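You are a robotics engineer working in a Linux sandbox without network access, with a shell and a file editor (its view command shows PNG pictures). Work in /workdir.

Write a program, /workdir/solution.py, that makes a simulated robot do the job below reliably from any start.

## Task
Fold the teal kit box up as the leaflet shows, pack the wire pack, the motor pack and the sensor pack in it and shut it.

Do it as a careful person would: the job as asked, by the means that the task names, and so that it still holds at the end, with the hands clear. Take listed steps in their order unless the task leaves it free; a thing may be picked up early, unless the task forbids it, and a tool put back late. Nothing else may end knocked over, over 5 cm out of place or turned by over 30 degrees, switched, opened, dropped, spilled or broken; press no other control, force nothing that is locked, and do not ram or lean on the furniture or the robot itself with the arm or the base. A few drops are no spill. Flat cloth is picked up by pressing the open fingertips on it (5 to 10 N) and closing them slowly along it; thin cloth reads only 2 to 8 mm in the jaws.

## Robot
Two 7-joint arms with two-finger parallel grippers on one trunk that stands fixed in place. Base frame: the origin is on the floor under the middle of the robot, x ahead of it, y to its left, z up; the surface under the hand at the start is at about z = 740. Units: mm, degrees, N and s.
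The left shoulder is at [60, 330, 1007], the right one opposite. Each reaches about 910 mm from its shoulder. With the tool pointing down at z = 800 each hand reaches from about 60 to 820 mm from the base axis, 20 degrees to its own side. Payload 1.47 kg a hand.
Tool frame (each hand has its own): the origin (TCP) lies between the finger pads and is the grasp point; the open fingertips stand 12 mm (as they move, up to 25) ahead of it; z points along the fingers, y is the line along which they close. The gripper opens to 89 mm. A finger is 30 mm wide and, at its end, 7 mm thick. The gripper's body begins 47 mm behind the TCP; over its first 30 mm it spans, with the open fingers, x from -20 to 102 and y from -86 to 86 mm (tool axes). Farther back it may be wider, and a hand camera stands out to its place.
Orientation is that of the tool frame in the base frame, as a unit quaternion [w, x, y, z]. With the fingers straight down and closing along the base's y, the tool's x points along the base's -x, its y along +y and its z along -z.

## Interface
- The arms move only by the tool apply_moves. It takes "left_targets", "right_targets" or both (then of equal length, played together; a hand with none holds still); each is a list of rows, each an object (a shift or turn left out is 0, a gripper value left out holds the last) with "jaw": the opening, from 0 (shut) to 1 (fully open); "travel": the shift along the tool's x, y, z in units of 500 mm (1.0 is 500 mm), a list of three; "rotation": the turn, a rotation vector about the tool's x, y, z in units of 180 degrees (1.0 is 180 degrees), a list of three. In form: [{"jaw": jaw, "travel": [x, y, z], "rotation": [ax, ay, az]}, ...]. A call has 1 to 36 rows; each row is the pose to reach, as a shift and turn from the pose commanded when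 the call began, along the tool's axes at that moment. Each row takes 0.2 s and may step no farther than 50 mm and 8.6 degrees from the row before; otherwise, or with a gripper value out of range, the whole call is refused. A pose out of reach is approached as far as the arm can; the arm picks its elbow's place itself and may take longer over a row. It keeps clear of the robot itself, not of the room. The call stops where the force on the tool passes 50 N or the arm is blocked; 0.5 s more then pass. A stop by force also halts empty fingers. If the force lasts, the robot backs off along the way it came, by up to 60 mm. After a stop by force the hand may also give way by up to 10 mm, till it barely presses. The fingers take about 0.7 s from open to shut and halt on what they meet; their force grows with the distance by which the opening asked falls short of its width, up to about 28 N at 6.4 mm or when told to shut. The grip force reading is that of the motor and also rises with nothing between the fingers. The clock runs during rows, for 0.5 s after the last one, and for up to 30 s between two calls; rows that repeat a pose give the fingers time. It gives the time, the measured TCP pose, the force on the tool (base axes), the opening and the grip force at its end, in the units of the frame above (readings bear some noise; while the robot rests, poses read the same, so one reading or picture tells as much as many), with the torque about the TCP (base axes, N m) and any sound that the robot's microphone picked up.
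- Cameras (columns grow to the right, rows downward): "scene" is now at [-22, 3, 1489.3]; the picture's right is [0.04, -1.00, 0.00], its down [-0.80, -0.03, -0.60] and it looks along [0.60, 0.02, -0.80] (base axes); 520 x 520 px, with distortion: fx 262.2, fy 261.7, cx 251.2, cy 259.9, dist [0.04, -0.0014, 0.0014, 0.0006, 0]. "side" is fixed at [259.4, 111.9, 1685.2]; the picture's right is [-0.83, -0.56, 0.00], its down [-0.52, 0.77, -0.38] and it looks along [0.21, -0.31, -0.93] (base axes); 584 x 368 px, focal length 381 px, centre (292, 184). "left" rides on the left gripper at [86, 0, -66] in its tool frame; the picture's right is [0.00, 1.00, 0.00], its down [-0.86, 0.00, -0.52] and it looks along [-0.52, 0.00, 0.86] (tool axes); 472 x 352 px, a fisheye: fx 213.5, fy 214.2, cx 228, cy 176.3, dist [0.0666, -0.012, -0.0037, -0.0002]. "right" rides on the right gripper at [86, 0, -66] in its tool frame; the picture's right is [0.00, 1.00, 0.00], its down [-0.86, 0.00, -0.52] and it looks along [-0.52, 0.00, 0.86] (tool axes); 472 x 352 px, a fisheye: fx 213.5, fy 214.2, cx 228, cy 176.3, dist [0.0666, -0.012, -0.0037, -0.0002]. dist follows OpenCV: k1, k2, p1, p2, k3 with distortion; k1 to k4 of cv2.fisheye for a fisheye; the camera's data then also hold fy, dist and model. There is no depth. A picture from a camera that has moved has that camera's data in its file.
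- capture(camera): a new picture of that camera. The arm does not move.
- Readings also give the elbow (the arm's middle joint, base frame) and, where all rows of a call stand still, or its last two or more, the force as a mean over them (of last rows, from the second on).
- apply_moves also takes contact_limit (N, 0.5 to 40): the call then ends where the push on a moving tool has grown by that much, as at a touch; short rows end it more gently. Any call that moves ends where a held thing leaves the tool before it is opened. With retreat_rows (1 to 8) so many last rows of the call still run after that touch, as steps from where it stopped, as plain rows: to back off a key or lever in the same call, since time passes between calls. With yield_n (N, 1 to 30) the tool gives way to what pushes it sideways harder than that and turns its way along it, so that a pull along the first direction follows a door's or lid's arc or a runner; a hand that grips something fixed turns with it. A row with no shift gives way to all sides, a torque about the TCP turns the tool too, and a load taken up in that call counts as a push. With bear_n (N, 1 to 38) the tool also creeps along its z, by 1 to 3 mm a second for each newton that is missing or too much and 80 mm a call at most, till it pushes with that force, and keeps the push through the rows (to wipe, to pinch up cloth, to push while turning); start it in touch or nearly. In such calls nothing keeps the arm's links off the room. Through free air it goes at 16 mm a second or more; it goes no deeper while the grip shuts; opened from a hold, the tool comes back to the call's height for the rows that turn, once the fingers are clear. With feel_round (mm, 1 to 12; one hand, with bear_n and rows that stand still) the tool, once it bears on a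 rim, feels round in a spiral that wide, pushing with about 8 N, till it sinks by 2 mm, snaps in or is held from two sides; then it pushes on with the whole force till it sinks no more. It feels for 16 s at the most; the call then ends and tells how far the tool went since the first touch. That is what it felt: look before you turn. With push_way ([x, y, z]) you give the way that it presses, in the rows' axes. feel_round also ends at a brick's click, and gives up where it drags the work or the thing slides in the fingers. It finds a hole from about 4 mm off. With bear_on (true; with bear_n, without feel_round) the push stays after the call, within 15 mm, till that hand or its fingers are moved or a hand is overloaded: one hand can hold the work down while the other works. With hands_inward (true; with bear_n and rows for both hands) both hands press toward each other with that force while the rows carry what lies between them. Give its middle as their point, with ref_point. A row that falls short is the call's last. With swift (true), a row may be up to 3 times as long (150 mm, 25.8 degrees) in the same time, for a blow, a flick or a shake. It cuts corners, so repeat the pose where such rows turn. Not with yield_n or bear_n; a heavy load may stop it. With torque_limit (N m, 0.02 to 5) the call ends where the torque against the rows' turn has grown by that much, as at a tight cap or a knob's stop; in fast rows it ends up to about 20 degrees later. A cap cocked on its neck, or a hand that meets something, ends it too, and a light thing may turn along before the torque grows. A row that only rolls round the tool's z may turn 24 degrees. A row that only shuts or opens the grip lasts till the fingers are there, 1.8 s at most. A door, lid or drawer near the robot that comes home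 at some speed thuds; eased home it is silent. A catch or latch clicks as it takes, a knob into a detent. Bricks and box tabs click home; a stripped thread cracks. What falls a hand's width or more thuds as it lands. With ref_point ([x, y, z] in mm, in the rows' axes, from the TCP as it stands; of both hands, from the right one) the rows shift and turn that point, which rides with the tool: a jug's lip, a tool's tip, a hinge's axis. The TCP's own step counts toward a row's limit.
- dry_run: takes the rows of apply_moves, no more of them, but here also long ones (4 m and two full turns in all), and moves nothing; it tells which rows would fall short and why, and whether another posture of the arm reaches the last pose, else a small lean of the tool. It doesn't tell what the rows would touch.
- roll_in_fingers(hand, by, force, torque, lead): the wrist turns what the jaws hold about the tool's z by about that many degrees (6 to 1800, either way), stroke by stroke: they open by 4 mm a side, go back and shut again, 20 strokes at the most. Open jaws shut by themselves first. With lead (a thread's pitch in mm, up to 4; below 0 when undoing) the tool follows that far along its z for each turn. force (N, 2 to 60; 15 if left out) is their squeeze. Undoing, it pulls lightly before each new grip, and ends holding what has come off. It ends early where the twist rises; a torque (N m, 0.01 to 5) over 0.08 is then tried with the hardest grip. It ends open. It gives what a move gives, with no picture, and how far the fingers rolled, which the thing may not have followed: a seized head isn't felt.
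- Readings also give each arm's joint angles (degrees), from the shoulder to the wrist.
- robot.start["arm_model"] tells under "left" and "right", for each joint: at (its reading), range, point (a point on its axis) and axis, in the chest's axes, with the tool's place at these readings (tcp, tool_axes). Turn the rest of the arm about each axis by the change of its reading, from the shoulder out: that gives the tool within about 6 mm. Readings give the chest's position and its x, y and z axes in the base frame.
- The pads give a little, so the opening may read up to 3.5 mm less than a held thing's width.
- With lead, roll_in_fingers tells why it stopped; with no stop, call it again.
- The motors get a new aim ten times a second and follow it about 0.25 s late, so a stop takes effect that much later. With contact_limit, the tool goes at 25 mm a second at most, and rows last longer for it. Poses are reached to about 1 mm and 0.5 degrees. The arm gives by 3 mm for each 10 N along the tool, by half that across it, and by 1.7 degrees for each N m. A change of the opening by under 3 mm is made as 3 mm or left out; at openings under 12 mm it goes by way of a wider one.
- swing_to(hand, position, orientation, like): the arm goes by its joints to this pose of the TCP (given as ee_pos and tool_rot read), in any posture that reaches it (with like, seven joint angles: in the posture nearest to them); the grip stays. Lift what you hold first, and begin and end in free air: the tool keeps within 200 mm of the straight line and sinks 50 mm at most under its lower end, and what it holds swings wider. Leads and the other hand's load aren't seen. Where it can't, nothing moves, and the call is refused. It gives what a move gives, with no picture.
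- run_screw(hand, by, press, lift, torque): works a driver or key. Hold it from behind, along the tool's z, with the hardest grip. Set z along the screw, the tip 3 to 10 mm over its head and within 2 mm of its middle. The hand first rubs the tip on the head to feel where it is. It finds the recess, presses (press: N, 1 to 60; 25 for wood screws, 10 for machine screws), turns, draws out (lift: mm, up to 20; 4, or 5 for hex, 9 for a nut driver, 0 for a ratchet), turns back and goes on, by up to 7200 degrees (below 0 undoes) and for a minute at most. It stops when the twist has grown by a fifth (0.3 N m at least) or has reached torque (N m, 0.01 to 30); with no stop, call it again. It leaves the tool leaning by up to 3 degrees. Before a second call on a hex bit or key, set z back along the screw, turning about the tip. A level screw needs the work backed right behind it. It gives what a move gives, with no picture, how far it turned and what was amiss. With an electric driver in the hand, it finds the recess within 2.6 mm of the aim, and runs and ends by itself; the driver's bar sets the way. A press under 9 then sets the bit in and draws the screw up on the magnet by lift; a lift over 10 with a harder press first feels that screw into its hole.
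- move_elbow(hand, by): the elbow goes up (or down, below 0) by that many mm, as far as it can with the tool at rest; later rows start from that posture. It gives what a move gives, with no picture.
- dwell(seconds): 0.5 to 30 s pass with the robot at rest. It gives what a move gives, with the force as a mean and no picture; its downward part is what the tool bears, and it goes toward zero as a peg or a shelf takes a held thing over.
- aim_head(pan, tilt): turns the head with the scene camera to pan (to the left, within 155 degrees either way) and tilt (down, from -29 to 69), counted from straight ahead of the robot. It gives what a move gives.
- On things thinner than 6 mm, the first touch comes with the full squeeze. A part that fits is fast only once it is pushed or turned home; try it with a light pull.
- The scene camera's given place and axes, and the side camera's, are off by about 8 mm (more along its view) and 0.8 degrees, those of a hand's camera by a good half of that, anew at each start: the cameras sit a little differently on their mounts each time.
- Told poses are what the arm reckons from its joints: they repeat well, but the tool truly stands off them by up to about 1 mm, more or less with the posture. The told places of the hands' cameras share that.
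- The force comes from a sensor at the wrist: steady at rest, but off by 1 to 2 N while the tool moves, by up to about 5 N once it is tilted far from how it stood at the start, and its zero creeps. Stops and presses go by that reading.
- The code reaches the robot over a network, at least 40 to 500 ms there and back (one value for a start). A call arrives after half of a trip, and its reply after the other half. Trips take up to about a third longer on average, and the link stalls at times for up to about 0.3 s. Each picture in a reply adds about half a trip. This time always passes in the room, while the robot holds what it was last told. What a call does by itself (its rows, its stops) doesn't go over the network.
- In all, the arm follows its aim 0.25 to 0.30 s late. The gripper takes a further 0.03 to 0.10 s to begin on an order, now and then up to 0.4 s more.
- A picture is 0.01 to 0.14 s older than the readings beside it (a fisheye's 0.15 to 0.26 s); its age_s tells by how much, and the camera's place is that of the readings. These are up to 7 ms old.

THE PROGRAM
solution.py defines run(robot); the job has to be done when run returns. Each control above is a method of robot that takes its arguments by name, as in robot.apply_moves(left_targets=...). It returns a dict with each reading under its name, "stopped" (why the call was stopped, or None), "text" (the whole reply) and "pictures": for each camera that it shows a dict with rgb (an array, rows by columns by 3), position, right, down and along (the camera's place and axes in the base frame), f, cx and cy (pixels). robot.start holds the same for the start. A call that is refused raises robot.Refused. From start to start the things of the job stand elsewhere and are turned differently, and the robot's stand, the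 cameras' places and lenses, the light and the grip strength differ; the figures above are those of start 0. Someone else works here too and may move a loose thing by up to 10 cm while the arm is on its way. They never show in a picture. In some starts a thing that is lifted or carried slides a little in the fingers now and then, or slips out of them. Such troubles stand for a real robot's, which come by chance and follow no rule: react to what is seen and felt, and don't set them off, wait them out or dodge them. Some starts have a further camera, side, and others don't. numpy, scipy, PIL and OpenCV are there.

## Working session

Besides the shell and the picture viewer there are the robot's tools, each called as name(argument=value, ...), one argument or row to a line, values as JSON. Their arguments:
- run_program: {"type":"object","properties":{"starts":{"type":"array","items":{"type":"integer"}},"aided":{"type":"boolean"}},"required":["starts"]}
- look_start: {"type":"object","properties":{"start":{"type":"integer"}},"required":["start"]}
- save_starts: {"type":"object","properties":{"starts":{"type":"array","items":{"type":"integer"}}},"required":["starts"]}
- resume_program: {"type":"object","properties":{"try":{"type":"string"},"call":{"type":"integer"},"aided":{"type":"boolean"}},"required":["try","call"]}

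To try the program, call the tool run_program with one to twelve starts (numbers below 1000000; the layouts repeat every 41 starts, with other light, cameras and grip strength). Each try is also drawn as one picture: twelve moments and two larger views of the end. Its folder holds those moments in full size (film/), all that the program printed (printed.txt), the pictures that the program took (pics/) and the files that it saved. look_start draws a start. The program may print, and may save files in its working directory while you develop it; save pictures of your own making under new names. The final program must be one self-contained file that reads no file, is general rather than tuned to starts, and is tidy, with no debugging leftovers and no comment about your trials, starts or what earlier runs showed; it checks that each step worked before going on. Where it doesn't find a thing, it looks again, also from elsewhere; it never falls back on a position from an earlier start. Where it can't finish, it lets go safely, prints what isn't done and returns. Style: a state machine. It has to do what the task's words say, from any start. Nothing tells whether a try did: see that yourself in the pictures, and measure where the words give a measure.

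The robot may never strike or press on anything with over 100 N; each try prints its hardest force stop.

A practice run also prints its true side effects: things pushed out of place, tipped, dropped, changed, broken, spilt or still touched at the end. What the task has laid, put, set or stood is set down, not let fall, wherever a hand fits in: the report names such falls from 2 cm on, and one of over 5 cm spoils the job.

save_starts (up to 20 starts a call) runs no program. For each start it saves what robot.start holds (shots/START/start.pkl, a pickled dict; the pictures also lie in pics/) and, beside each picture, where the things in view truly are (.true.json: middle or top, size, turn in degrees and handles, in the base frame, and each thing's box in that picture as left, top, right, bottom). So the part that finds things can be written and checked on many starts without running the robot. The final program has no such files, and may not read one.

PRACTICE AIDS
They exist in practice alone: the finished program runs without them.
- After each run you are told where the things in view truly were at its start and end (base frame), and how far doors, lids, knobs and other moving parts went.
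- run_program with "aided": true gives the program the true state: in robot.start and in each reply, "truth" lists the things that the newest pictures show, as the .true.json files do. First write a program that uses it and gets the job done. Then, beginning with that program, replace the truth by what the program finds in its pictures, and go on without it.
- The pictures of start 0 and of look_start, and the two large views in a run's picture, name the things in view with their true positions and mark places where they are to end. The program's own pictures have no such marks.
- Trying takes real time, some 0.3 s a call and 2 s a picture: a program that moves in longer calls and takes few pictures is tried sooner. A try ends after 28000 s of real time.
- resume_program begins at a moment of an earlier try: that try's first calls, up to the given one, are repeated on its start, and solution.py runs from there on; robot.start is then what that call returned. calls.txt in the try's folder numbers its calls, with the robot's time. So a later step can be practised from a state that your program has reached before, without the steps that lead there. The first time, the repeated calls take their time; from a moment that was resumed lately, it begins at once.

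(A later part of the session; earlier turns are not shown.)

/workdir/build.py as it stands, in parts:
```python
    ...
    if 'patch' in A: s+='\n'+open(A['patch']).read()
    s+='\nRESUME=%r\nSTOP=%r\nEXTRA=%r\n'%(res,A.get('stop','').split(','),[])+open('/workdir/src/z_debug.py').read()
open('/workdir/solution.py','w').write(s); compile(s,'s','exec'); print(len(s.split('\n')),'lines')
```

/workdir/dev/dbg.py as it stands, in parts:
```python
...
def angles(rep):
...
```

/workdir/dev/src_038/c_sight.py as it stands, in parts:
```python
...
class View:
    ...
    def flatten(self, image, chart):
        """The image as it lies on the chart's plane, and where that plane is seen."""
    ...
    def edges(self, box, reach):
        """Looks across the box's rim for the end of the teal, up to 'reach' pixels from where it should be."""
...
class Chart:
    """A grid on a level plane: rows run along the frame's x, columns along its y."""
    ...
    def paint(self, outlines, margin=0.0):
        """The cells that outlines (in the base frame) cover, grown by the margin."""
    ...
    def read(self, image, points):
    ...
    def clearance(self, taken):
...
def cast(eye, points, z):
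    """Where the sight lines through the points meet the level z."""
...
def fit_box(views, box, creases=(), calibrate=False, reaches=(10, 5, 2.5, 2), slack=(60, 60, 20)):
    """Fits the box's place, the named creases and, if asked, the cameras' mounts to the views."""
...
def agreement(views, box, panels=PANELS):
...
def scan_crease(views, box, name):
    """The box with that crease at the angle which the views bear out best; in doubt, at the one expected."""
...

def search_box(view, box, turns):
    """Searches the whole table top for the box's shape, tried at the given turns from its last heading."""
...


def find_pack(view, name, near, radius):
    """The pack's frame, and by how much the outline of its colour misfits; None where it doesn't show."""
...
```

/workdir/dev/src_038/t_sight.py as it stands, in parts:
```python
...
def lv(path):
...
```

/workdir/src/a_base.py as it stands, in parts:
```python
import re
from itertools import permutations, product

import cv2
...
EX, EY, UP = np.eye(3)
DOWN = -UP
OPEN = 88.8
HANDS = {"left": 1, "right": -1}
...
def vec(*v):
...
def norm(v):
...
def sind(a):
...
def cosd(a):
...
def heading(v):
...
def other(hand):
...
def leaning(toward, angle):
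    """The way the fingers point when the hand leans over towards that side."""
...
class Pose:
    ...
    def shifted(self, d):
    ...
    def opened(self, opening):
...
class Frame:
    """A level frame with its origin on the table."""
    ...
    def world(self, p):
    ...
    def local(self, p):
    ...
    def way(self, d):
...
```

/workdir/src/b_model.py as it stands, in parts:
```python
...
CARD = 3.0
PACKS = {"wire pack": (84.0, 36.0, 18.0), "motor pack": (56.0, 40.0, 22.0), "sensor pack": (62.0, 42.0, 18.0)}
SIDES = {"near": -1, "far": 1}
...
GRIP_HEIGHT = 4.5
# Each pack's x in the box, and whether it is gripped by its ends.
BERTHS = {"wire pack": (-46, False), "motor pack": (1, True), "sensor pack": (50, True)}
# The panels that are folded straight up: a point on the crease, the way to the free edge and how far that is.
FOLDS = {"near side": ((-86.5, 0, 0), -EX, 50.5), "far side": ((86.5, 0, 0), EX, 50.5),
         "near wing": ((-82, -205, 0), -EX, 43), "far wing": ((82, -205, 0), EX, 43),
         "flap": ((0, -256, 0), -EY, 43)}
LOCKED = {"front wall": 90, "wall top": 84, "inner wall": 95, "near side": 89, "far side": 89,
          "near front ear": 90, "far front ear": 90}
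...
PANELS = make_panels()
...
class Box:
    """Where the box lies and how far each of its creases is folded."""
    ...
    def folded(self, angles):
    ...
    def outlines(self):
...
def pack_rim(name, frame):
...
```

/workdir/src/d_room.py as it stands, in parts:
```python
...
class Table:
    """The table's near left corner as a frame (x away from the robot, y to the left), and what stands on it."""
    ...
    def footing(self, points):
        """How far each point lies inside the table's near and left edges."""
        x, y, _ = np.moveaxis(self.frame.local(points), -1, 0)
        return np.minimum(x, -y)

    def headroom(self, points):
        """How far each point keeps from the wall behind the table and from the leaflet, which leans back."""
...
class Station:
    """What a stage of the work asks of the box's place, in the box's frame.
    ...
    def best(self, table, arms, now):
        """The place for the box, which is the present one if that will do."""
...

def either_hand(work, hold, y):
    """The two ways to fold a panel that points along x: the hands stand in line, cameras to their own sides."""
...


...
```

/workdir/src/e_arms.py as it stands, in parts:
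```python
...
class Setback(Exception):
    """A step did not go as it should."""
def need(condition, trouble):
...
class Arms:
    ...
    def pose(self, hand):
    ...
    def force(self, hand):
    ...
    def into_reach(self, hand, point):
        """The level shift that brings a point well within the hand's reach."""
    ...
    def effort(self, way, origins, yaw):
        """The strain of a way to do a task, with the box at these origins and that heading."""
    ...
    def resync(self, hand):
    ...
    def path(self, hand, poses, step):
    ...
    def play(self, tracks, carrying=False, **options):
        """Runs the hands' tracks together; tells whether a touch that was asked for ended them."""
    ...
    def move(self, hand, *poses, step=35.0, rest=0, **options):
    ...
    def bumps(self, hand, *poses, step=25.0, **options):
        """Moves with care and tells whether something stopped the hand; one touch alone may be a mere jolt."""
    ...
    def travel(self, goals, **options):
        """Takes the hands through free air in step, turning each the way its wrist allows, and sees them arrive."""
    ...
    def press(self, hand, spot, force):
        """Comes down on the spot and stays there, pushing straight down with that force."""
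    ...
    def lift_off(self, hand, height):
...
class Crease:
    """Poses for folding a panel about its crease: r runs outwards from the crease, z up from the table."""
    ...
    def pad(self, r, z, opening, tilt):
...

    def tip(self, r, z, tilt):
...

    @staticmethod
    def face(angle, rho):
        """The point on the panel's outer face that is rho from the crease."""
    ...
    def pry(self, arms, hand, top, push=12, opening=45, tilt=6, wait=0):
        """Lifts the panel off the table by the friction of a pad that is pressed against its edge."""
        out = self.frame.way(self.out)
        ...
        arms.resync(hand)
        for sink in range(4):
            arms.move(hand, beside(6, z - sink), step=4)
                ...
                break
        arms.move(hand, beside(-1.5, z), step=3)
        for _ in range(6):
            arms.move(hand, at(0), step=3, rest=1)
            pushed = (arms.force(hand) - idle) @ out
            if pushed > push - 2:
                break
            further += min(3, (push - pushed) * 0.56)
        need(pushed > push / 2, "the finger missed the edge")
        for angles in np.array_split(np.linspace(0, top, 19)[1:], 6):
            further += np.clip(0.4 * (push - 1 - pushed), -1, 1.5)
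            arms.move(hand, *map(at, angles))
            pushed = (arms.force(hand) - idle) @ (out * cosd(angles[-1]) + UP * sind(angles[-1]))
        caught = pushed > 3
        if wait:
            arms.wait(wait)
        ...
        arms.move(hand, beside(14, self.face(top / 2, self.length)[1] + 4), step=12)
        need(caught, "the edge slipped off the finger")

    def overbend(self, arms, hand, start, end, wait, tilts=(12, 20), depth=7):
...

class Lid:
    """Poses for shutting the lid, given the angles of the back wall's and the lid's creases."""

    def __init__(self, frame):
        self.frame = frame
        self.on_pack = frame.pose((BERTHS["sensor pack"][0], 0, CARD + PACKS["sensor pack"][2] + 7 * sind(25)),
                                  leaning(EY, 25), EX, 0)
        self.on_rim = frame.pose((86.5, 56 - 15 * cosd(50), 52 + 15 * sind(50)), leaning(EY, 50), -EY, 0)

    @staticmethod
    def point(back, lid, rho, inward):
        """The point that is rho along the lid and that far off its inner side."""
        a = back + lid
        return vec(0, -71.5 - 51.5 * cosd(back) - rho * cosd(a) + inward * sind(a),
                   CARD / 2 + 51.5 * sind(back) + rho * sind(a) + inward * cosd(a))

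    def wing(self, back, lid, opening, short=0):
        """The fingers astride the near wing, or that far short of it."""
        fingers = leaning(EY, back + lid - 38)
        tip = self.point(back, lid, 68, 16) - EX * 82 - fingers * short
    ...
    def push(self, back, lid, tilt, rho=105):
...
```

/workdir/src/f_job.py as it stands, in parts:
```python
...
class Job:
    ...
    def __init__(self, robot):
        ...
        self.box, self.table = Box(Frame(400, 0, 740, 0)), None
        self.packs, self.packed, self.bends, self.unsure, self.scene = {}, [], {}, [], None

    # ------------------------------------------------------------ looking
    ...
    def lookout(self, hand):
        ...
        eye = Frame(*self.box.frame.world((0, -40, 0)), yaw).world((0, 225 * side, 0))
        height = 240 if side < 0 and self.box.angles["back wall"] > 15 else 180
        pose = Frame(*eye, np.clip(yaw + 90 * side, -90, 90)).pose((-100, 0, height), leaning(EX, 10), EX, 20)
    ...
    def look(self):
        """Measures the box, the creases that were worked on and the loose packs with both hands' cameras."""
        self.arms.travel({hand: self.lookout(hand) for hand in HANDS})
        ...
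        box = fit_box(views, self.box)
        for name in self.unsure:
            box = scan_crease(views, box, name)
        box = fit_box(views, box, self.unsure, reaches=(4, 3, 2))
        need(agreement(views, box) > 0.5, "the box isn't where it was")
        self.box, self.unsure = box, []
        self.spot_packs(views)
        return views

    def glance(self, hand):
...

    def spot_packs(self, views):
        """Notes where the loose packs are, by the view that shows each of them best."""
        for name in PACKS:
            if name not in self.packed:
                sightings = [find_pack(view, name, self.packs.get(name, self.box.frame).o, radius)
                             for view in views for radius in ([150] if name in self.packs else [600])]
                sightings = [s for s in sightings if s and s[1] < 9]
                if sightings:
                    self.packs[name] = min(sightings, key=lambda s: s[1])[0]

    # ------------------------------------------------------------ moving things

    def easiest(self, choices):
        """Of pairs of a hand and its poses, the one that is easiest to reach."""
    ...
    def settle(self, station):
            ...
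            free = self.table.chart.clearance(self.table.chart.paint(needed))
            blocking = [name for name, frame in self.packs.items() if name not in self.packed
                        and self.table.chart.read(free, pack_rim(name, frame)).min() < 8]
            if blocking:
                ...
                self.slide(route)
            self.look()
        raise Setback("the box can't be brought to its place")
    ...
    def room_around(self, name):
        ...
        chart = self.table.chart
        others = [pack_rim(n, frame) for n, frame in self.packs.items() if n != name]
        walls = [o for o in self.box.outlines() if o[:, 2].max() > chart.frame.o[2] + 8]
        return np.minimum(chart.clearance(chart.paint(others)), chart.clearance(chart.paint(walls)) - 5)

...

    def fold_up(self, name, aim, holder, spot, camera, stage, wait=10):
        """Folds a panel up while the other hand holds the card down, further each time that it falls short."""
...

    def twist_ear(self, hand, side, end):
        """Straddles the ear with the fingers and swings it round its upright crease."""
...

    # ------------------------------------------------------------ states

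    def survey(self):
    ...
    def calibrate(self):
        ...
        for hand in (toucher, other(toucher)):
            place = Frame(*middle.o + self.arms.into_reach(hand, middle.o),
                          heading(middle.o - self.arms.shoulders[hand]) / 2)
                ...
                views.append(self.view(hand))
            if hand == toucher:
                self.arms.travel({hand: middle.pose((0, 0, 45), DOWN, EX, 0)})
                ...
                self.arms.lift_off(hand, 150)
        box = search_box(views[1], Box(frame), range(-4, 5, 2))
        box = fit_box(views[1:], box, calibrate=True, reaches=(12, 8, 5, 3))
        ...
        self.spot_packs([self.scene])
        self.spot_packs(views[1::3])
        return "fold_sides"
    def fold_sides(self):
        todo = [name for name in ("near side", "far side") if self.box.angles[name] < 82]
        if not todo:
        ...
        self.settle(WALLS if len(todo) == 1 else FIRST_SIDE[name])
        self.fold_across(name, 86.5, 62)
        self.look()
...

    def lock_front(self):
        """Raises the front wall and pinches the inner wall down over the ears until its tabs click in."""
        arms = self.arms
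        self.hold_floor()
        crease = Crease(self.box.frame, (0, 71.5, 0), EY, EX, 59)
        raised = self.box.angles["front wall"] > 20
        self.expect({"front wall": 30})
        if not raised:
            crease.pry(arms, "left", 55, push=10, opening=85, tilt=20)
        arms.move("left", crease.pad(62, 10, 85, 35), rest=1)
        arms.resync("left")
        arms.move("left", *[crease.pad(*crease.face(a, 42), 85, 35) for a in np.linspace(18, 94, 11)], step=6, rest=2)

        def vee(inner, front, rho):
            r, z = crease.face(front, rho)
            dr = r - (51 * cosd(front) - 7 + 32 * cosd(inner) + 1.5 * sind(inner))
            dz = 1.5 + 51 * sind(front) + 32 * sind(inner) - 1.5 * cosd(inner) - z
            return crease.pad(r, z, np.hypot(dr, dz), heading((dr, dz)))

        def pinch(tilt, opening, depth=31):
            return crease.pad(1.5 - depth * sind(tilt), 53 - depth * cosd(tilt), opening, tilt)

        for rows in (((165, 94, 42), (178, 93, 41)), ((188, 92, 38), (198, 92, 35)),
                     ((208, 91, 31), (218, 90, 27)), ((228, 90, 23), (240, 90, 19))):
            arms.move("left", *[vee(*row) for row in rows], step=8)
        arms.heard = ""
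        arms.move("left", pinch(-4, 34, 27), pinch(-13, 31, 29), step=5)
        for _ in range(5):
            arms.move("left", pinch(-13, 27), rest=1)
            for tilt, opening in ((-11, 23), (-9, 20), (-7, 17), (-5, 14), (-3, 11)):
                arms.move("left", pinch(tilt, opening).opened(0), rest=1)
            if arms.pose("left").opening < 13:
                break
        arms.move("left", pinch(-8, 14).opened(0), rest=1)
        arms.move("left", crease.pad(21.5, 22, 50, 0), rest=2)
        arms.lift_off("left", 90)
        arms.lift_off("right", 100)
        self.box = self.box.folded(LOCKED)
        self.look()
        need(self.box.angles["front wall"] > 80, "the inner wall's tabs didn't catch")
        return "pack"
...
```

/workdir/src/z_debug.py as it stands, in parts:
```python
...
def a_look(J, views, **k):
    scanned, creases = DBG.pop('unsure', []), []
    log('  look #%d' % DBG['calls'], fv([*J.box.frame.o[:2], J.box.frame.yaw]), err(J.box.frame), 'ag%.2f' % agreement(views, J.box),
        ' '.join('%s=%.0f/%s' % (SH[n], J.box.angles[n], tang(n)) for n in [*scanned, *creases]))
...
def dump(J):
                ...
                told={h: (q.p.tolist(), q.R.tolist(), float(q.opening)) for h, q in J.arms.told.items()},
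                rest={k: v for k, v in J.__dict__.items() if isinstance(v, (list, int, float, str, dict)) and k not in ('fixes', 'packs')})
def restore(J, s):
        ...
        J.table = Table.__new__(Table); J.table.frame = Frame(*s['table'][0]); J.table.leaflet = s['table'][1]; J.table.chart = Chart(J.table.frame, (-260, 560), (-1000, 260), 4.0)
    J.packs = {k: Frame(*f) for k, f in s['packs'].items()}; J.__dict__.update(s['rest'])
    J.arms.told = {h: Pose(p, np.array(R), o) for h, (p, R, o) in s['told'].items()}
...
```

```bash
cd /workdir && cp -r src dev/src_041 && python3 - <<'E'
import re
def sub(path, old, new, count=1):
    s=open(path).read()
    assert s.count(old)>=1, (path, old[:60])
    assert count!=1 or s.count(old)==1, (path, 'many', old[:60])
    open(path,'w').write(s.replace(old,new))
def between(path, a, b, new):
    s=open(path).read(); i=s.index(a); j=s.index(b,i) if b else len(s)
    open(path,'w').write(s[:i]+new+s[j:])

sub('src/a_base.py','import re\n','import re\nfrom collections import Counter\n')
# ---- model
between('src/b_model.py',"# Each pack's x in the box","# The panels that are folded",'''BY_ENDS = {"wire pack": False, "motor pack": True, "sensor pack": True}
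''')
sub('src/b_model.py','''LOCKED = {''','''# Where the other hand holds the card while a panel is folded across: its x, and how far the hand leans aside.
HOLDS = {"near side": (62, 0), "far side": (-62, 0), "near wing": (58, 20), "far wing": (-58, 0)}
SHUT = {"back wall": 90, "lid": 90, "flap": 90}
LOCKED = {''')
# ---- sight
sub('src/c_sight.py','''def search_box(view, box, turns):''','''def scan_lid(views, box, table):
    """The box with its back wall and lid at those angles whose outline covers the teal in the views best."""
    chart = Chart(box.frame, (-170, 171), (-400, 260), 3.0)
    clear = table.headroom(chart.points) > 0
    sights = [(view.camera.eye, *view.flatten(view.colours["box"], chart)) for view in views]

    def mismatch(trial):
        wrong = sum(((chart.paint([cast(eye, o, box.frame.o[2]) for o in trial.outlines()]) != (teal > 0.5))
                     & seen & clear).sum() for eye, teal, seen in sights)
        return wrong + 2 * sum(abs(trial.angles[name] - box.angles[name]) for name in SHUT)

    return min((box.folded({"back wall": back, "lid": lid, "flap": 90 if back + lid > 160 else 62})
                for back in range(0, 91, 6) for lid in range(0, 91, 6)), key=mismatch)


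def search_box(view, box, turns):''')
# ---- room
sub('src/d_room.py','''        """How far each point lies inside the table's near and left edges."""
        x, y, _ = np.moveaxis(self.frame.local(points), -1, 0)
        return np.minimum(x, -y)''','''        """How far each point lies inside the near and left edges; the top's front face looks like more table."""
        x, y, _ = np.moveaxis(self.frame.local(points), -1, 0)
        return np.minimum(x - 15, -y)''')
between('src/d_room.py','def either_hand(',None,'''def either_hand(name):
    """The two ways to fold a side or wing. The cameras point to the hands' own sides, but a leaning hand's ahead."""
    (x, y, _), (hold, lean) = FOLDS[name][0], HOLDS[name]
    return [[(a, 2 * x, y, 90 * HANDS[a]), (b, hold, y + 270 * sind(lean) * HANDS[b], 0 if lean else 90 * HANDS[b])]
            for a, b in permutations(HANDS)]


FIRST_SIDE = {f"{side} side": Station(carried=[(150 * sx, -12), (150 * sx, 12), (-70 * sx, 0)],
                                      room=[(160 * sx, -20), (160 * sx, 20), (130 * sx, 0)],
                                      tasks=[either_hand(f"{side} side")], turned=False)
              for side, sx in SIDES.items()}
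WALLS = Station(carried=[(-145, -20), (-145, 20), (150, 0), (-20, 195), (20, 195), (-20, -235)],
                room=[(-165, -135), (-165, 135), (-25, 215), (25, 215), (165, 135), (165, 0), (165, -135),
                      (130, -240), (70, -305), (-70, -305), (-130, -240)],
                tasks=[either_hand("near side"), either_hand("far side"),
                       [[("right", -87, -110, -90), ("right", 87, -110, 90), ("left", 45, 128, 0)]],
                       [[("left", -87, 110, 90), ("left", 87, 110, -90), ("right", 0, -190, 0)]]])
WINGS = Station(carried=[(-138, -225), (-138, -185), (-86, 75), (86, 75)],
                room=[(-90, 75), (90, 75), (155, -180), (155, -230), (70, -330), (-70, -330), (-155, -205)],
                tasks=[either_hand("near wing"), either_hand("far wing"),
                       [[("right", 0, -340, 0), ("left", 0, -80, 0)]]])
LID = Station(carried=[(-90, -200), (-86, 75), (86, 75)],
              room=[(-90, 75), (120, 75), (120, -305), (-90, -305)],
              tasks=[[[("right", -82, -370, 90), ("right", -82, 76, 90), ("right", 0, -505, 0)]],
                     [[("left", 86, 254, -90), ("left", 0, 324, 0)]]])
''')
# ---- arms
between('src/e_arms.py','''        for sink in range(4):''','''        arms.move(hand, beside(-1.5, z), step=3)''','''        for _ in range(6):
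            arms.move(hand, beside(6, z), step=4, rest=1)
            borne = (arms.force(hand) - idle)[2]
            if 0.6 < borne < 3.5:
                z += max(0, borne - 1) / 2.4
                break
            z += (borne - 2) / 3 if borne > 0.6 else -0.8
        else:
            z = 7 * sind(tilt)
''')
sub('src/e_arms.py','''        caught = pushed > 3
''','')
sub('src/e_arms.py','''        need(caught, "the edge slipped off the finger")
''','''        return pushed > 3
''')
sub('src/e_arms.py','''"""Lifts the panel off the table by the friction of a pad that is pressed against its edge."""''','''"""Lifts the panel off the table by the friction of a pad on its edge; tells whether the pad kept it."""''')
between('src/e_arms.py','''



class Lid:''','''    @staticmethod
    def point(''','''

class Lid:
    """Poses for shutting the lid, given the angles of the back wall's and the lid's creases."""

    def __init__(self, frame):
        self.frame = frame
        self.on_rim = frame.pose((86.5, 56 - 15 * cosd(50), 52 + 15 * sind(50)), leaning(EY, 50), -EY, 0)

    def on_pack(self, x):
        return self.frame.pose((x, 8, CARD + PACKS["sensor pack"][2] + 7 * sind(30)), leaning(EY, 30), EX, 0)

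    @classmethod
    def rise(cls, box):
        """How steeply the lid's end stands over the back wall's crease."""
        _, y, z = cls.point(box.angles["back wall"], box.angles["lid"], 133, 0)
        return heading((-71.5 - y, z))

''')
# ---- job
J='src/f_job.py'
sub(J,'''        self.packs, self.packed, self.bends, self.unsure, self.scene = {}, [], {}, [], None
''','''        self.packs, self.packed = {}, {}
        self.bends, self.unsure, self.scene, self.retry = {}, [], None, None
''')
sub(J,'''        height = 240 if side < 0 and self.box.angles["back wall"] > 15 else 180''','''        height = 240 if side < 0 and Lid.rise(self.box) > 10 else 180''')
sub(J,'''        for name in self.unsure:
            box = scan_crease(views, box, name)
''','''        if "lid" in self.unsure:
            box = scan_lid(views, box, self.table)
        else:
            for name in self.unsure:
                box = scan_crease(views, box, name)
''')
sub(J,'''            blocking = [name for name, frame in self.packs.items() if name not in self.packed
                        and self.table.chart.read(free, pack_rim(name, frame)).min() < 8]''','''            blocking = [name for name, frame in self.packs.items()
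                        if self.table.chart.read(free, pack_rim(name, frame)).min() < 8]''')
sub(J,'''        for _ in range(6):
            goal = station.best''','''        for _ in range(10):
            goal = station.best''')
sub(J,'''        others = [pack_rim(n, frame) for n, frame in self.packs.items() if n != name]
''','''        others = [pack_rim(n, frame) for n, frame in self.packs.items() if n != name]
        others += [self.box.frame.world(rim) for rim in self.packed.values()]
''')
between(J,'    def fold_up(','    def twist_ear(','''    def short_of(self, name, angle):
        """Whether a panel needs more folding; each time that it was bent again, a little less will do."""
        return self.box.angles[name] < angle - 1.5 * len(self.bends.get(name, [])[1:])

    def fold_up(self, name, aim, holder, spot, camera, stage, wait=10):
        """Folds a panel up while the other hand holds the card down, further each time that it falls short."""
        worker, angle, bends = other(holder), self.box.angles[name], self.bends.setdefault(name, [])
        at, out, length = FOLDS[name]
        end = 12 + aim / 0.64
        if bends and angle > 40:
            end, wait = min(bends[-1] + (aim - angle) / 0.64, end + 5), 2 * wait
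        self.arms.travel({holder: spot.shifted(UP * 80), worker: stage})
        self.arms.press(holder, spot, 38)
        self.arms.travel({worker: Crease(self.box.frame, at, out, camera, length).pad(length + 6, 100, 45, 6)})
        self.glance(worker)
        crease = Crease(self.box.frame, at, out, camera, length)
        self.expect({name: aim} | {child: self.box.angles[child] for child in PANELS if PANELS[child].parent == name})
        if angle < 28:
            crease.pry(self.arms, worker, 72)
        else:
            self.arms.move(worker, crease.pad(length + 6, 100, 0, 12))
        bends.append(end)
        crease.overbend(self.arms, worker, max(26, angle - 10), end, wait)
        self.arms.move(worker, stage.opened(0))
        self.arms.lift_off(holder, 100)

    def fold_across(self, name, aim):
        """Folds a side or a wing with whichever hand reaches it better."""
        (x, y, _), (hold, lean), frame = FOLDS[name][0], HOLDS[name], self.box.frame
        worker = min(either_hand(name),
                     key=lambda way: self.arms.effort(way, frame.o, frame.yaw) + (way[0][0] == "left"))[0][0]
        camera = EY * HANDS[worker] * np.sign(cosd(frame.yaw))
        spot = frame.pose((hold, y, CARD + 7 * sind(lean)), leaning(-camera, lean), EX if lean else -camera, 0)
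        stage = frame.pose(vec(np.sign(x) * 60, y, 130) + camera * 170, DOWN, camera, 45)
        self.fold_up(name, aim, other(worker), spot, camera, stage)

''')
sub(J,'''    # ------------------------------------------------------------ states
''','''    def roll_over(self, crease):
        """Keeps the front wall upright with one finger while the other rolls the inner wall over and down."""
        def vee(inner, front, rho):
            r, z = crease.face(front, rho)
            dr = r - (51 * cosd(front) - 7 + 32 * cosd(inner) + 1.5 * sind(inner))
            dz = 1.5 + 51 * sind(front) + 32 * sind(inner) - 1.5 * cosd(inner) - z
            return crease.pad(r, z, np.hypot(dr, dz), heading((dr, dz)))

        self.arms.move("left", crease.pad(62, 10, 85, 35), rest=1)
        self.arms.resync("left")
        self.arms.move("left", *[crease.pad(*crease.face(a, 42), 85, 35) for a in np.linspace(18, 94, 11)],
                       step=6, rest=2)
        for rows in (((165, 94, 42), (178, 93, 41)), ((188, 92, 38), (198, 92, 35)),
                     ((208, 91, 31), (218, 90, 27)), ((228, 90, 23), (240, 90, 19))):
            self.arms.move("left", *[vee(*row) for row in rows], step=8)

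    def pinch_home(self, crease):
        """Squeezes the inner wall to the front wall, and again at each tab unless both are heard to click."""
        arms = self.arms

        def pinch(tilt, opening, depth=31):
            return crease.pad(1.5 - depth * sind(tilt), 53 - depth * cosd(tilt), opening, tilt)

        arms.heard = ""
        arms.move("left", pinch(-4, 34, 27), pinch(-13, 31, 29), step=5)
        for _ in range(5):
            arms.move("left", pinch(-13, 27), rest=1)
            for tilt, opening in ((-11, 23), (-9, 20), (-7, 17), (-5, 14), (-3, 11)):
                arms.move("left", pinch(tilt, opening).opened(0), rest=1)
            if arms.pose("left").opening < 13:
                break
        arms.move("left", pinch(-8, 14).opened(0), rest=1)
        for x in (-40, 40):
            if arms.heard.count("click") < 2:
                beside = pinch(-8, 14).shifted(crease.frame.way(EX * x))
                arms.move("left", pinch(-8, 26), beside.opened(26), step=12, rest=1)
                arms.move("left", beside.opened(0), rest=4)
        arms.move("left", crease.pad(21.5, 22, 50, 0), rest=2)

    def push_lid(self, lid):
        """Pushes the lid up and over while the tray is held by its rim, and takes it between the fingers."""
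        arms, frame, low = self.arms, self.box.frame, min(Lid.rise(self.box) - 6, 26)
        arms.travel({"left": lid.on_rim.shifted(UP * 40), "right": frame.pose((0, -290, 180), leaning(-EY, 55), EX, 0)})
        arms.press("left", lid.on_rim, 28)
        self.expect({"back wall": 48, "lid": 30})
        arms.move("right", lid.push(low, 0, 62, 165), lid.push(low + 2, 0, 62))
        arms.move("right", *[lid.push(*row) for row in ((38, 3, 62), (50, 10, 58), (70, 12, 54), (90, 14, 54),
                                                        (90, 30, 54, 85), (90, 45, 54, 65))], step=12)
        arms.move("right", lid.clamp(46, 5), lid.clamp(48), step=8, rest=2)
        arms.lift_off("left", 12)
        arms.move("left", arms.told["left"].shifted(frame.way((0, 90, 30))))
        arms.move("right", lid.clamp(56), lid.clamp(64), step=8, rest=1)

    def tuck_flap(self, lid):
        """Bends the flap in with the left hand's fingertips while the right hand lowers it behind the front wall."""
        arms, frame = self.arms, self.box.frame
        arms.travel({"left": frame.pose((0, 150, 130), leaning(EY, 40), EX, 0)})
        arms.move("left", lid.tuck(64, 60, 32, 40, 12))
        arms.move("left", *[lid.tuck(64, *row) for row in ((60, 32, 40), (75, 31, 38), (90, 30, 35), (102, 28, 30),
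                                                           (112, 27, 25))], step=4, rest=1)
        for angle, flap, rho in ((68, 111, 25), (72, 109, 23), (77, 105, 20)):
            arms.play({"left": arms.path("left", [lid.tuck(angle, flap, rho, 25)], 4),
                       "right": arms.path("right", [lid.clamp(angle)], 2)})
        arms.move("left", *[arms.told["left"].shifted(frame.way(d)) for d in ((0, 30, 10), (0, 90, 50))], step=15)

    # ------------------------------------------------------------ states
''')
between(J,'''            place = Frame(*middle.o + self.arms.into_reach(hand, middle.o),''','''            if hand == toucher:''','''            place = middle.o
            for shift, yaw, height in ((170, 0, 170), (0, -85, 130), (0, 85, 130), (0, 0, 200))[::-1]:
                place = middle.o + self.arms.into_reach(hand, middle.o) + EY * shift * HANDS[hand]
                place = Frame(*place + self.arms.into_reach(hand, place),
                              heading(place - self.arms.shoulders[hand]) / 2 + yaw)
                self.arms.travel({hand: place.pose((0, 0, height), DOWN, EX, OPEN),
                                  other(hand): self.aside(other(hand))})
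                views.append(self.view(hand))
''')
sub(J,'''            place = middle.o
            for shift, yaw, height in ((170, 0, 170), (0, -85, 130), (0, 85, 130), (0, 0, 200))[::-1]:''','''            for shift, yaw, height in ((0, 85, 130), (0, -85, 130), (0, 0, 200), (170, 0, 170)):''')
sub(J,'''search_box(views[1], Box(frame), range(-4, 5, 2))''','''search_box(views[3], Box(frame), range(-4, 5, 2))''')
sub(J,'''self.spot_packs(views[1::3])''','''self.spot_packs(views[3::4] + views[4::4])''')
sub(J,'''if self.box.angles[name] < 82]''','''if self.short_of(name, 82)]''')
sub(J,'''self.fold_across(name, 86.5, 62)''','''self.fold_across(name, 86.5)''')
between(J,'    def lock_front(',None,'''    def lock_front(self):
        """Raises the front wall and pinches the inner wall down over the ears until its tabs click in."""
        self.hold_floor()
        crease, before = Crease(self.box.frame, (0, 71.5, 0), EY, EX, 59), self.box.angles
        self.expect({"front wall": 30})
        if before["front wall"] < 20:
            need(crease.pry(self.arms, "left", 55, push=10, opening=85, tilt=20), "the front wall wasn't lifted")
        sprung = {name: before[name] for name in LOCKED} | {"front wall": 45, "inner wall": 45}
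        self.expect(sprung)
        self.roll_over(crease)
        self.pinch_home(crease)
        self.arms.lift_off("left", 90)
        self.arms.lift_off("right", 100)
        self.box, self.unsure = self.box.folded(LOCKED), ["front wall"]
        self.look()
        if self.box.angles["front wall"] < 80:
            self.expect(sprung)
            raise Setback("the inner wall's tabs didn't catch")
        return "pack"

    def pack(self):
        """Sets the packs side by side across the tray, sharing out the room that is left."""
        todo = [name for name in PACKS if name not in self.packed]
        if not todo:
            return "fold_wings"
        name = todo[0]
        need(name in self.packs, f"the {name} doesn't show")
        if self.best_grip(name, [BY_ENDS[name]])[1] < 2:
            free = self.table.chart.clearance(self.table.chart.paint(self.box.outlines()))
            nearest = sorted(self.packs, key=lambda n: norm(self.packs[n].o - self.packs[name].o))
            self.put_aside(nearest[:2], free - 30)
            return "pack"
        taken = max((rim[:, 0].max() for rim in self.packed.values()), default=-80)
        gap = (80 - taken - sum(PACKS[n][1] for n in todo)) / (len(todo) + 1)
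        berth = vec(max(-46, taken + gap + PACKS[name][1] / 2), 0, CARD)
        hand, grip = self.pick(name, [BY_ENDS[name]])
        camera = EX if BY_ENDS[name] else -EY * HANDS[hand]
        self.carry(name, hand, grip, self.box.frame.pose(berth + UP * GRIP_HEIGHT, DOWN, camera, grip.opening))
        self.packs[name] = Frame(*self.box.frame.world(berth), 0)
        need(name in self.spot_packs(self.look(spot=False)), f"the {name} doesn't show in the box")
        rim = self.box.frame.local(pack_rim(name, self.packs[name]))
        need(rim[:, 0].max() < berth[0] + PACKS[name][1] / 2 + 9 and np.abs(rim[:, 1]).max() < 60
             and rim[:, 0].min() > -81, f"the {name} lies out of its place")
        self.packed[name] = rim
        del self.packs[name]
        return "pack"

    def fold_wings(self):
        todo = [name for name in ("near wing", "far wing") if self.short_of(name, 85)]
        if not todo:
            return "fold_flap"
        self.settle(WINGS)
        self.fold_across(todo[0], 90)
        self.look()
        return "fold_wings"

    def fold_flap(self):
        if not self.short_of("flap", 50):
            return "raise_lid"
        self.settle(WINGS)
        frame = self.box.frame
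        self.fold_up("flap", 64, "left", frame.pose((0, -145, CARD + 7 * sind(15)), leaning(EY, 15), EX, 0), EX,
                     frame.pose((0, -330, 130), DOWN, EX, 45), wait=5)
        self.look()
        return "fold_flap"

    def raise_lid(self):
        """Breaks the back wall's crease by lifting the lid at a wing, so that a hand gets under it."""
        self.settle(LID)
        arms, lid, rise = self.arms, Lid(self.box.frame), Lid.rise(self.box)
        if rise > 25:
            return "shut_lid"
        now, hold = (self.box.angles["back wall"], self.box.angles["lid"]), self.packed["sensor pack"][:, 0].mean()
        arms.travel({"left": lid.on_pack(hold).shifted(UP * 80), "right": lid.wing(*now, 24, 50).shifted(UP * 50)})
        arms.press("left", lid.on_pack(hold), 20)
        self.glance("right")
        lid = Lid(self.box.frame)
        need(not arms.bumps("right", lid.wing(*now, 24, 50), lid.wing(*now, 24)), "a finger landed on the wing")
        arms.move("right", lid.wing(*now, 0), rest=3)
        need(1.5 < arms.pose("right").opening < 6, "the grip on the wing failed")
        self.expect({"back wall": 30, "lid": 0})
        arms.move("right", *[lid.wing(a, 0, 0) for a in np.linspace(rise + 5, 74, 8)], step=12)
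        arms.wait(6)
        arms.move("right", *[lid.wing(a, 0, 0) for a in (63, 50, 38)], step=15)
        arms.move("right", lid.wing(38, 0, 24), rest=2)
        arms.move("right", lid.wing(38, 0, 24, 70))
        arms.lift_off("left", 90)
        self.look()
        return "raise_lid"

    def shut_lid(self):
        """Pushes the lid over, tucks the flap in and presses the lid home."""
        arms, lid = self.arms, Lid(self.box.frame)
        if self.box.angles["back wall"] + self.box.angles["lid"] < 160:
            self.push_lid(lid)
            self.tuck_flap(lid)
        else:
            arms.travel({"right": lid.clamp(72, 8).shifted(UP * 80)})
            arms.move("right", lid.clamp(72, 8), lid.clamp(77), step=12)
        self.expect(SHUT)
        arms.move("right", *map(lid.clamp, (82, 87, 92, 94)), step=2, rest=1)
        arms.wait(8)
        arms.move("right", lid.clamp(85, 8), step=5)
        arms.move("right", arms.told["right"].shifted(self.box.frame.way((0, -50, 100))))
        return "check"

    def check(self):
        """Gives the lid time to spring back, and sees that it doesn't."""
        self.arms.wait(10)
        self.look()
        return "done" if self.box.angles["back wall"] + self.box.angles["lid"] > 172 else "raise_lid"

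    def recover(self):
        """Lets go and finds the box and the packs anew."""
        self.let_go()
        if self.table:
            scene = self.overview()
            if agreement([scene], self.box) < 0.45:
                self.box = fit_box([scene], search_box(scene, self.box, range(-45, 46, 5)), reaches=(5, 3, 2))
            self.packs = {}
            self.spot_packs([scene])
            self.look()
        return self.retry

    def let_go(self):
        """Opens a hand that grips something, and draws both hands back and up."""
        for hand in HANDS:
            here = self.arms.pose(hand)
            if here.opening > max(1.5, self.arms.told[hand].opening + 1):
                self.arms.move(hand, here.opened(min(OPEN, here.opening + 15)), rest=3)
            rise = self.box.frame.o[2] + 150 - here.tip[2]
            if rise > 0:
                here = here.opened(self.arms.told[hand].opening)
                self.arms.move(hand, here.shifted(UP * 3), here.shifted(UP * rise - here.R[:, 2] * [60, 60, 0]), step=25)


STEPS = {"survey": "find the flat box", "calibrate": "measure it", "fold_sides": "fold up the sides",
         "turn_ears": "turn in the ears", "roll_front": "crease the front", "lock_front": "lock the front wall",
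         "pack": "put the packs in", "fold_wings": "fold the lid's wings", "fold_flap": "fold the lid's flap",
         "raise_lid": "raise the back wall", "shut_lid": "shut the lid", "check": "see that it stays shut"}
RETRY_FROM = {"calibrate": "survey", "lock_front": "fold_sides", "shut_lid": "raise_lid"}
MOST_VISITS = 10


def run(robot):
    job, state, visits = Job(robot), "survey", Counter()
    while state != "done" and visits[state] < MOST_VISITS:
        visits[state] += 1
        try:
            state = getattr(job, state)()
        except (Setback, robot.Refused) as trouble:
            print(f"Setback in {state}: {trouble}")
            if state != "recover":
                job.retry = RETRY_FROM.get(state, state)
            state = "recover"
    if state == "done":
        print("The box is folded, packed and shut.")
        return
    with suppress(Setback, robot.Refused):
        job.let_go()
    first = list(STEPS).index(job.retry if state == "recover" else state)
    print("Not done: " + ", ".join(list(STEPS.values())[first:]) + ".")
''')
sub('src/a_base.py','from collections import Counter\n','from collections import Counter\nfrom contextlib import suppress\n')
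between(J,'    def spot_packs(','    # ------------------------------------------------------------ moving things','''    def spot_packs(self, views):
        """Notes where the loose packs are, by the view that shows each best; returns those that were seen."""
        seen = {}
        for name in PACKS:
            if name not in self.packed:
                near, radius = (self.packs[name].o, 150) if name in self.packs else (self.box.frame.o, 600)
                sightings = [s for view in views if (s := find_pack(view, name, near, radius)) and s[1] < 9]
                if sightings:
                    seen[name] = min(sightings, key=lambda s: s[1])[0]
        self.packs.update(seen)
        return seen

''')
sub(J,'''        self.spot_packs(views)
        return views
''','''        return self.spot_packs(views)
''')
sub(J,'''"""Measures the box, the creases that were worked on and the loose packs with both hands' cameras."""''','''"""Measures the box and the creases that were worked on; returns the loose packs that show."""''')
sub(J,'self.spot_packs(self.look(spot=False))','self.look()')
Z='src/z_debug.py'
sub(Z,"'ag%.2f' % agreement(views, J.box),","'ag%.2f' % agreement(DBG['last'], J.box),")
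sub(Z,"and k not in ('fixes', 'packs')})","and k not in ('fixes', 'packs', 'packed')}, packed={k: v.tolist() for k, v in J.packed.items()})")
sub(Z,"J.__dict__.update(s['rest'])","J.__dict__.update(s['rest']); J.packed = {k: np.array(v) for k, v in s.get('packed', {}).items()}")
E
grep -n "BERTHS\|lid_point" src/*.py; ./build.py
cat > src/t7.py <<'E'
exec(open('/workdir/src/t_sight.py').read())
def states(d): return [eval(l) for l in open(d+'/states.txt')]
for d,a,b in (('039_start22',458,459),('039_start1',567,568)):
    d='/workdir/runs/'+d; s=states(d)[-1]['job']
    T=Table.__new__(Table); T.frame=Frame(*s['table'][0]); T.leaflet=s['table'][1]
    (v1,box,D),(v2,_,_)=lv(d+'/v%04d.pkl'%a),lv(d+'/v%04d.pkl'%b)
    views=[v1,v2]; t=time.time()
    box=fit_box(views,box); box=scan_lid(views,box,T); print({k:box.angles[k] for k in SHUT},time.time()-t)
    box=fit_box(views,box,list(SHUT),reaches=(4,3,2)); B=true_box(D['truth'])
    print({k:(round(box.angles[k]),B.angles[k]) for k in SHUT},agreement(views,box),B.frame.local(box.frame.o))
E
python3 src/t7.py
```

```text
1679 lines
{'back wall': 90, 'lid': 90, 'flap': 90} 0.5088090896606445
{'back wall': (87, 87.6), 'lid': (88, 94.5), 'flap': (90, 85.3)} 0.7704918032786885 [-0.04  0.71 -0.37]
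{'back wall': 0, 'lid': 24, 'flap': 62} 0.5016586780548096
{'back wall': (7, 6.7), 'lid': (13, 14.8), 'flap': (64, 56.3)} 0.8154269972451791 [-0.7   1.7  -0.17]
```

```bash
cd /workdir && cat > dev/ed.py <<'E'
def sub(path, old, new, count=1):
    s=open(path).read()
    assert s.count(old)>=1, (path, old[:60])
    assert count!=1 or s.count(old)==1, (path, 'many', old[:60])
    open(path,'w').write(s.replace(old,new))
def between(path, a, b, new):
    s=open(path).read(); i=s.index(a); j=s.index(b,i) if b else len(s)
    open(path,'w').write(s[:i]+new+s[j:])
A,B,C,D,E,J,Z=['/workdir/src/'+f for f in 'a_base.py b_model.py c_sight.py d_room.py e_arms.py f_job.py z_debug.py'.split()]
E
python3 - <<'E'
exec(open('/workdir/dev/ed.py').read())
sub(J,'''        self.hold_floor()
        crease, before =''','''        if self.box.angles["front wall"] > 80:
            return "pack"
        self.hold_floor()
        crease, before =''')
sub(J,'''        if self.box.angles["front wall"] < 80:
            self.expect(sprung)
            raise Setback("the inner wall's tabs didn't catch")
        return "pack"''','''        if self.box.angles["front wall"] <= 80:
            self.expect(sprung)
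            raise Setback("the inner wall's tabs didn't catch")
        return "pack"''')
sub(J,'''    def push_lid(self, lid):''','''    def push_lid(self):''')
sub(J,'''        arms, frame, low = self.arms, self.box.frame, min(Lid.rise(self.box) - 6, 26)
        arms.travel({"left": lid.on_rim.shifted(UP * 40), "right": frame.pose((0, -290, 180), leaning(-EY, 55), EX, 0)})
        arms.press("left", lid.on_rim, 28)
''','''        arms, low = self.arms, min(Lid.rise(self.box) - 6, 26)
        arms.travel({"left": Lid(self.box.frame).on_rim.shifted(UP * 40),
                     "right": self.box.frame.pose((0, -290, 180), leaning(-EY, 55), EX, 0)})
        self.glance("left")
        lid = Lid(self.box.frame)
        arms.press("left", lid.on_rim, 28)
''')
sub(J,'''shifted(frame.way((0, 90, 30))))''','''shifted(lid.frame.way((0, 90, 30))))''')
sub(J,'''    def tuck_flap(self, lid):''','''    def tuck_flap(self):''')
sub(J,'''        arms, frame = self.arms, self.box.frame
        arms.travel({"left": frame.pose((0, 150, 130)''','''        arms, frame, lid = self.arms, self.box.frame, Lid(self.box.frame)
        arms.travel({"left": frame.pose((0, 150, 130)''')
sub(J,'''        arms, lid = self.arms, Lid(self.box.frame)
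        if self.box.angles["back wall"] + self.box.angles["lid"] < 160:
            self.push_lid(lid)
            self.tuck_flap(lid)
        else:
            arms.travel({"right": lid.clamp(72, 8).shifted(UP * 80)})
            arms.move("right", lid.clamp(72, 8), lid.clamp(77), step=12)
        self.expect(SHUT)
''','''        arms, around = self.arms, Lid(self.box.frame).clamp(72, 8)
        if self.box.angles["back wall"] + self.box.angles["lid"] < 160:
            self.push_lid()
            self.tuck_flap()
        else:
            arms.travel({"right": around.shifted(UP * 80)})
            arms.move("right", around, step=12)
        lid = Lid(self.box.frame)
        self.expect(SHUT)
''')
E
./build.py
```

```text
1685 lines
```

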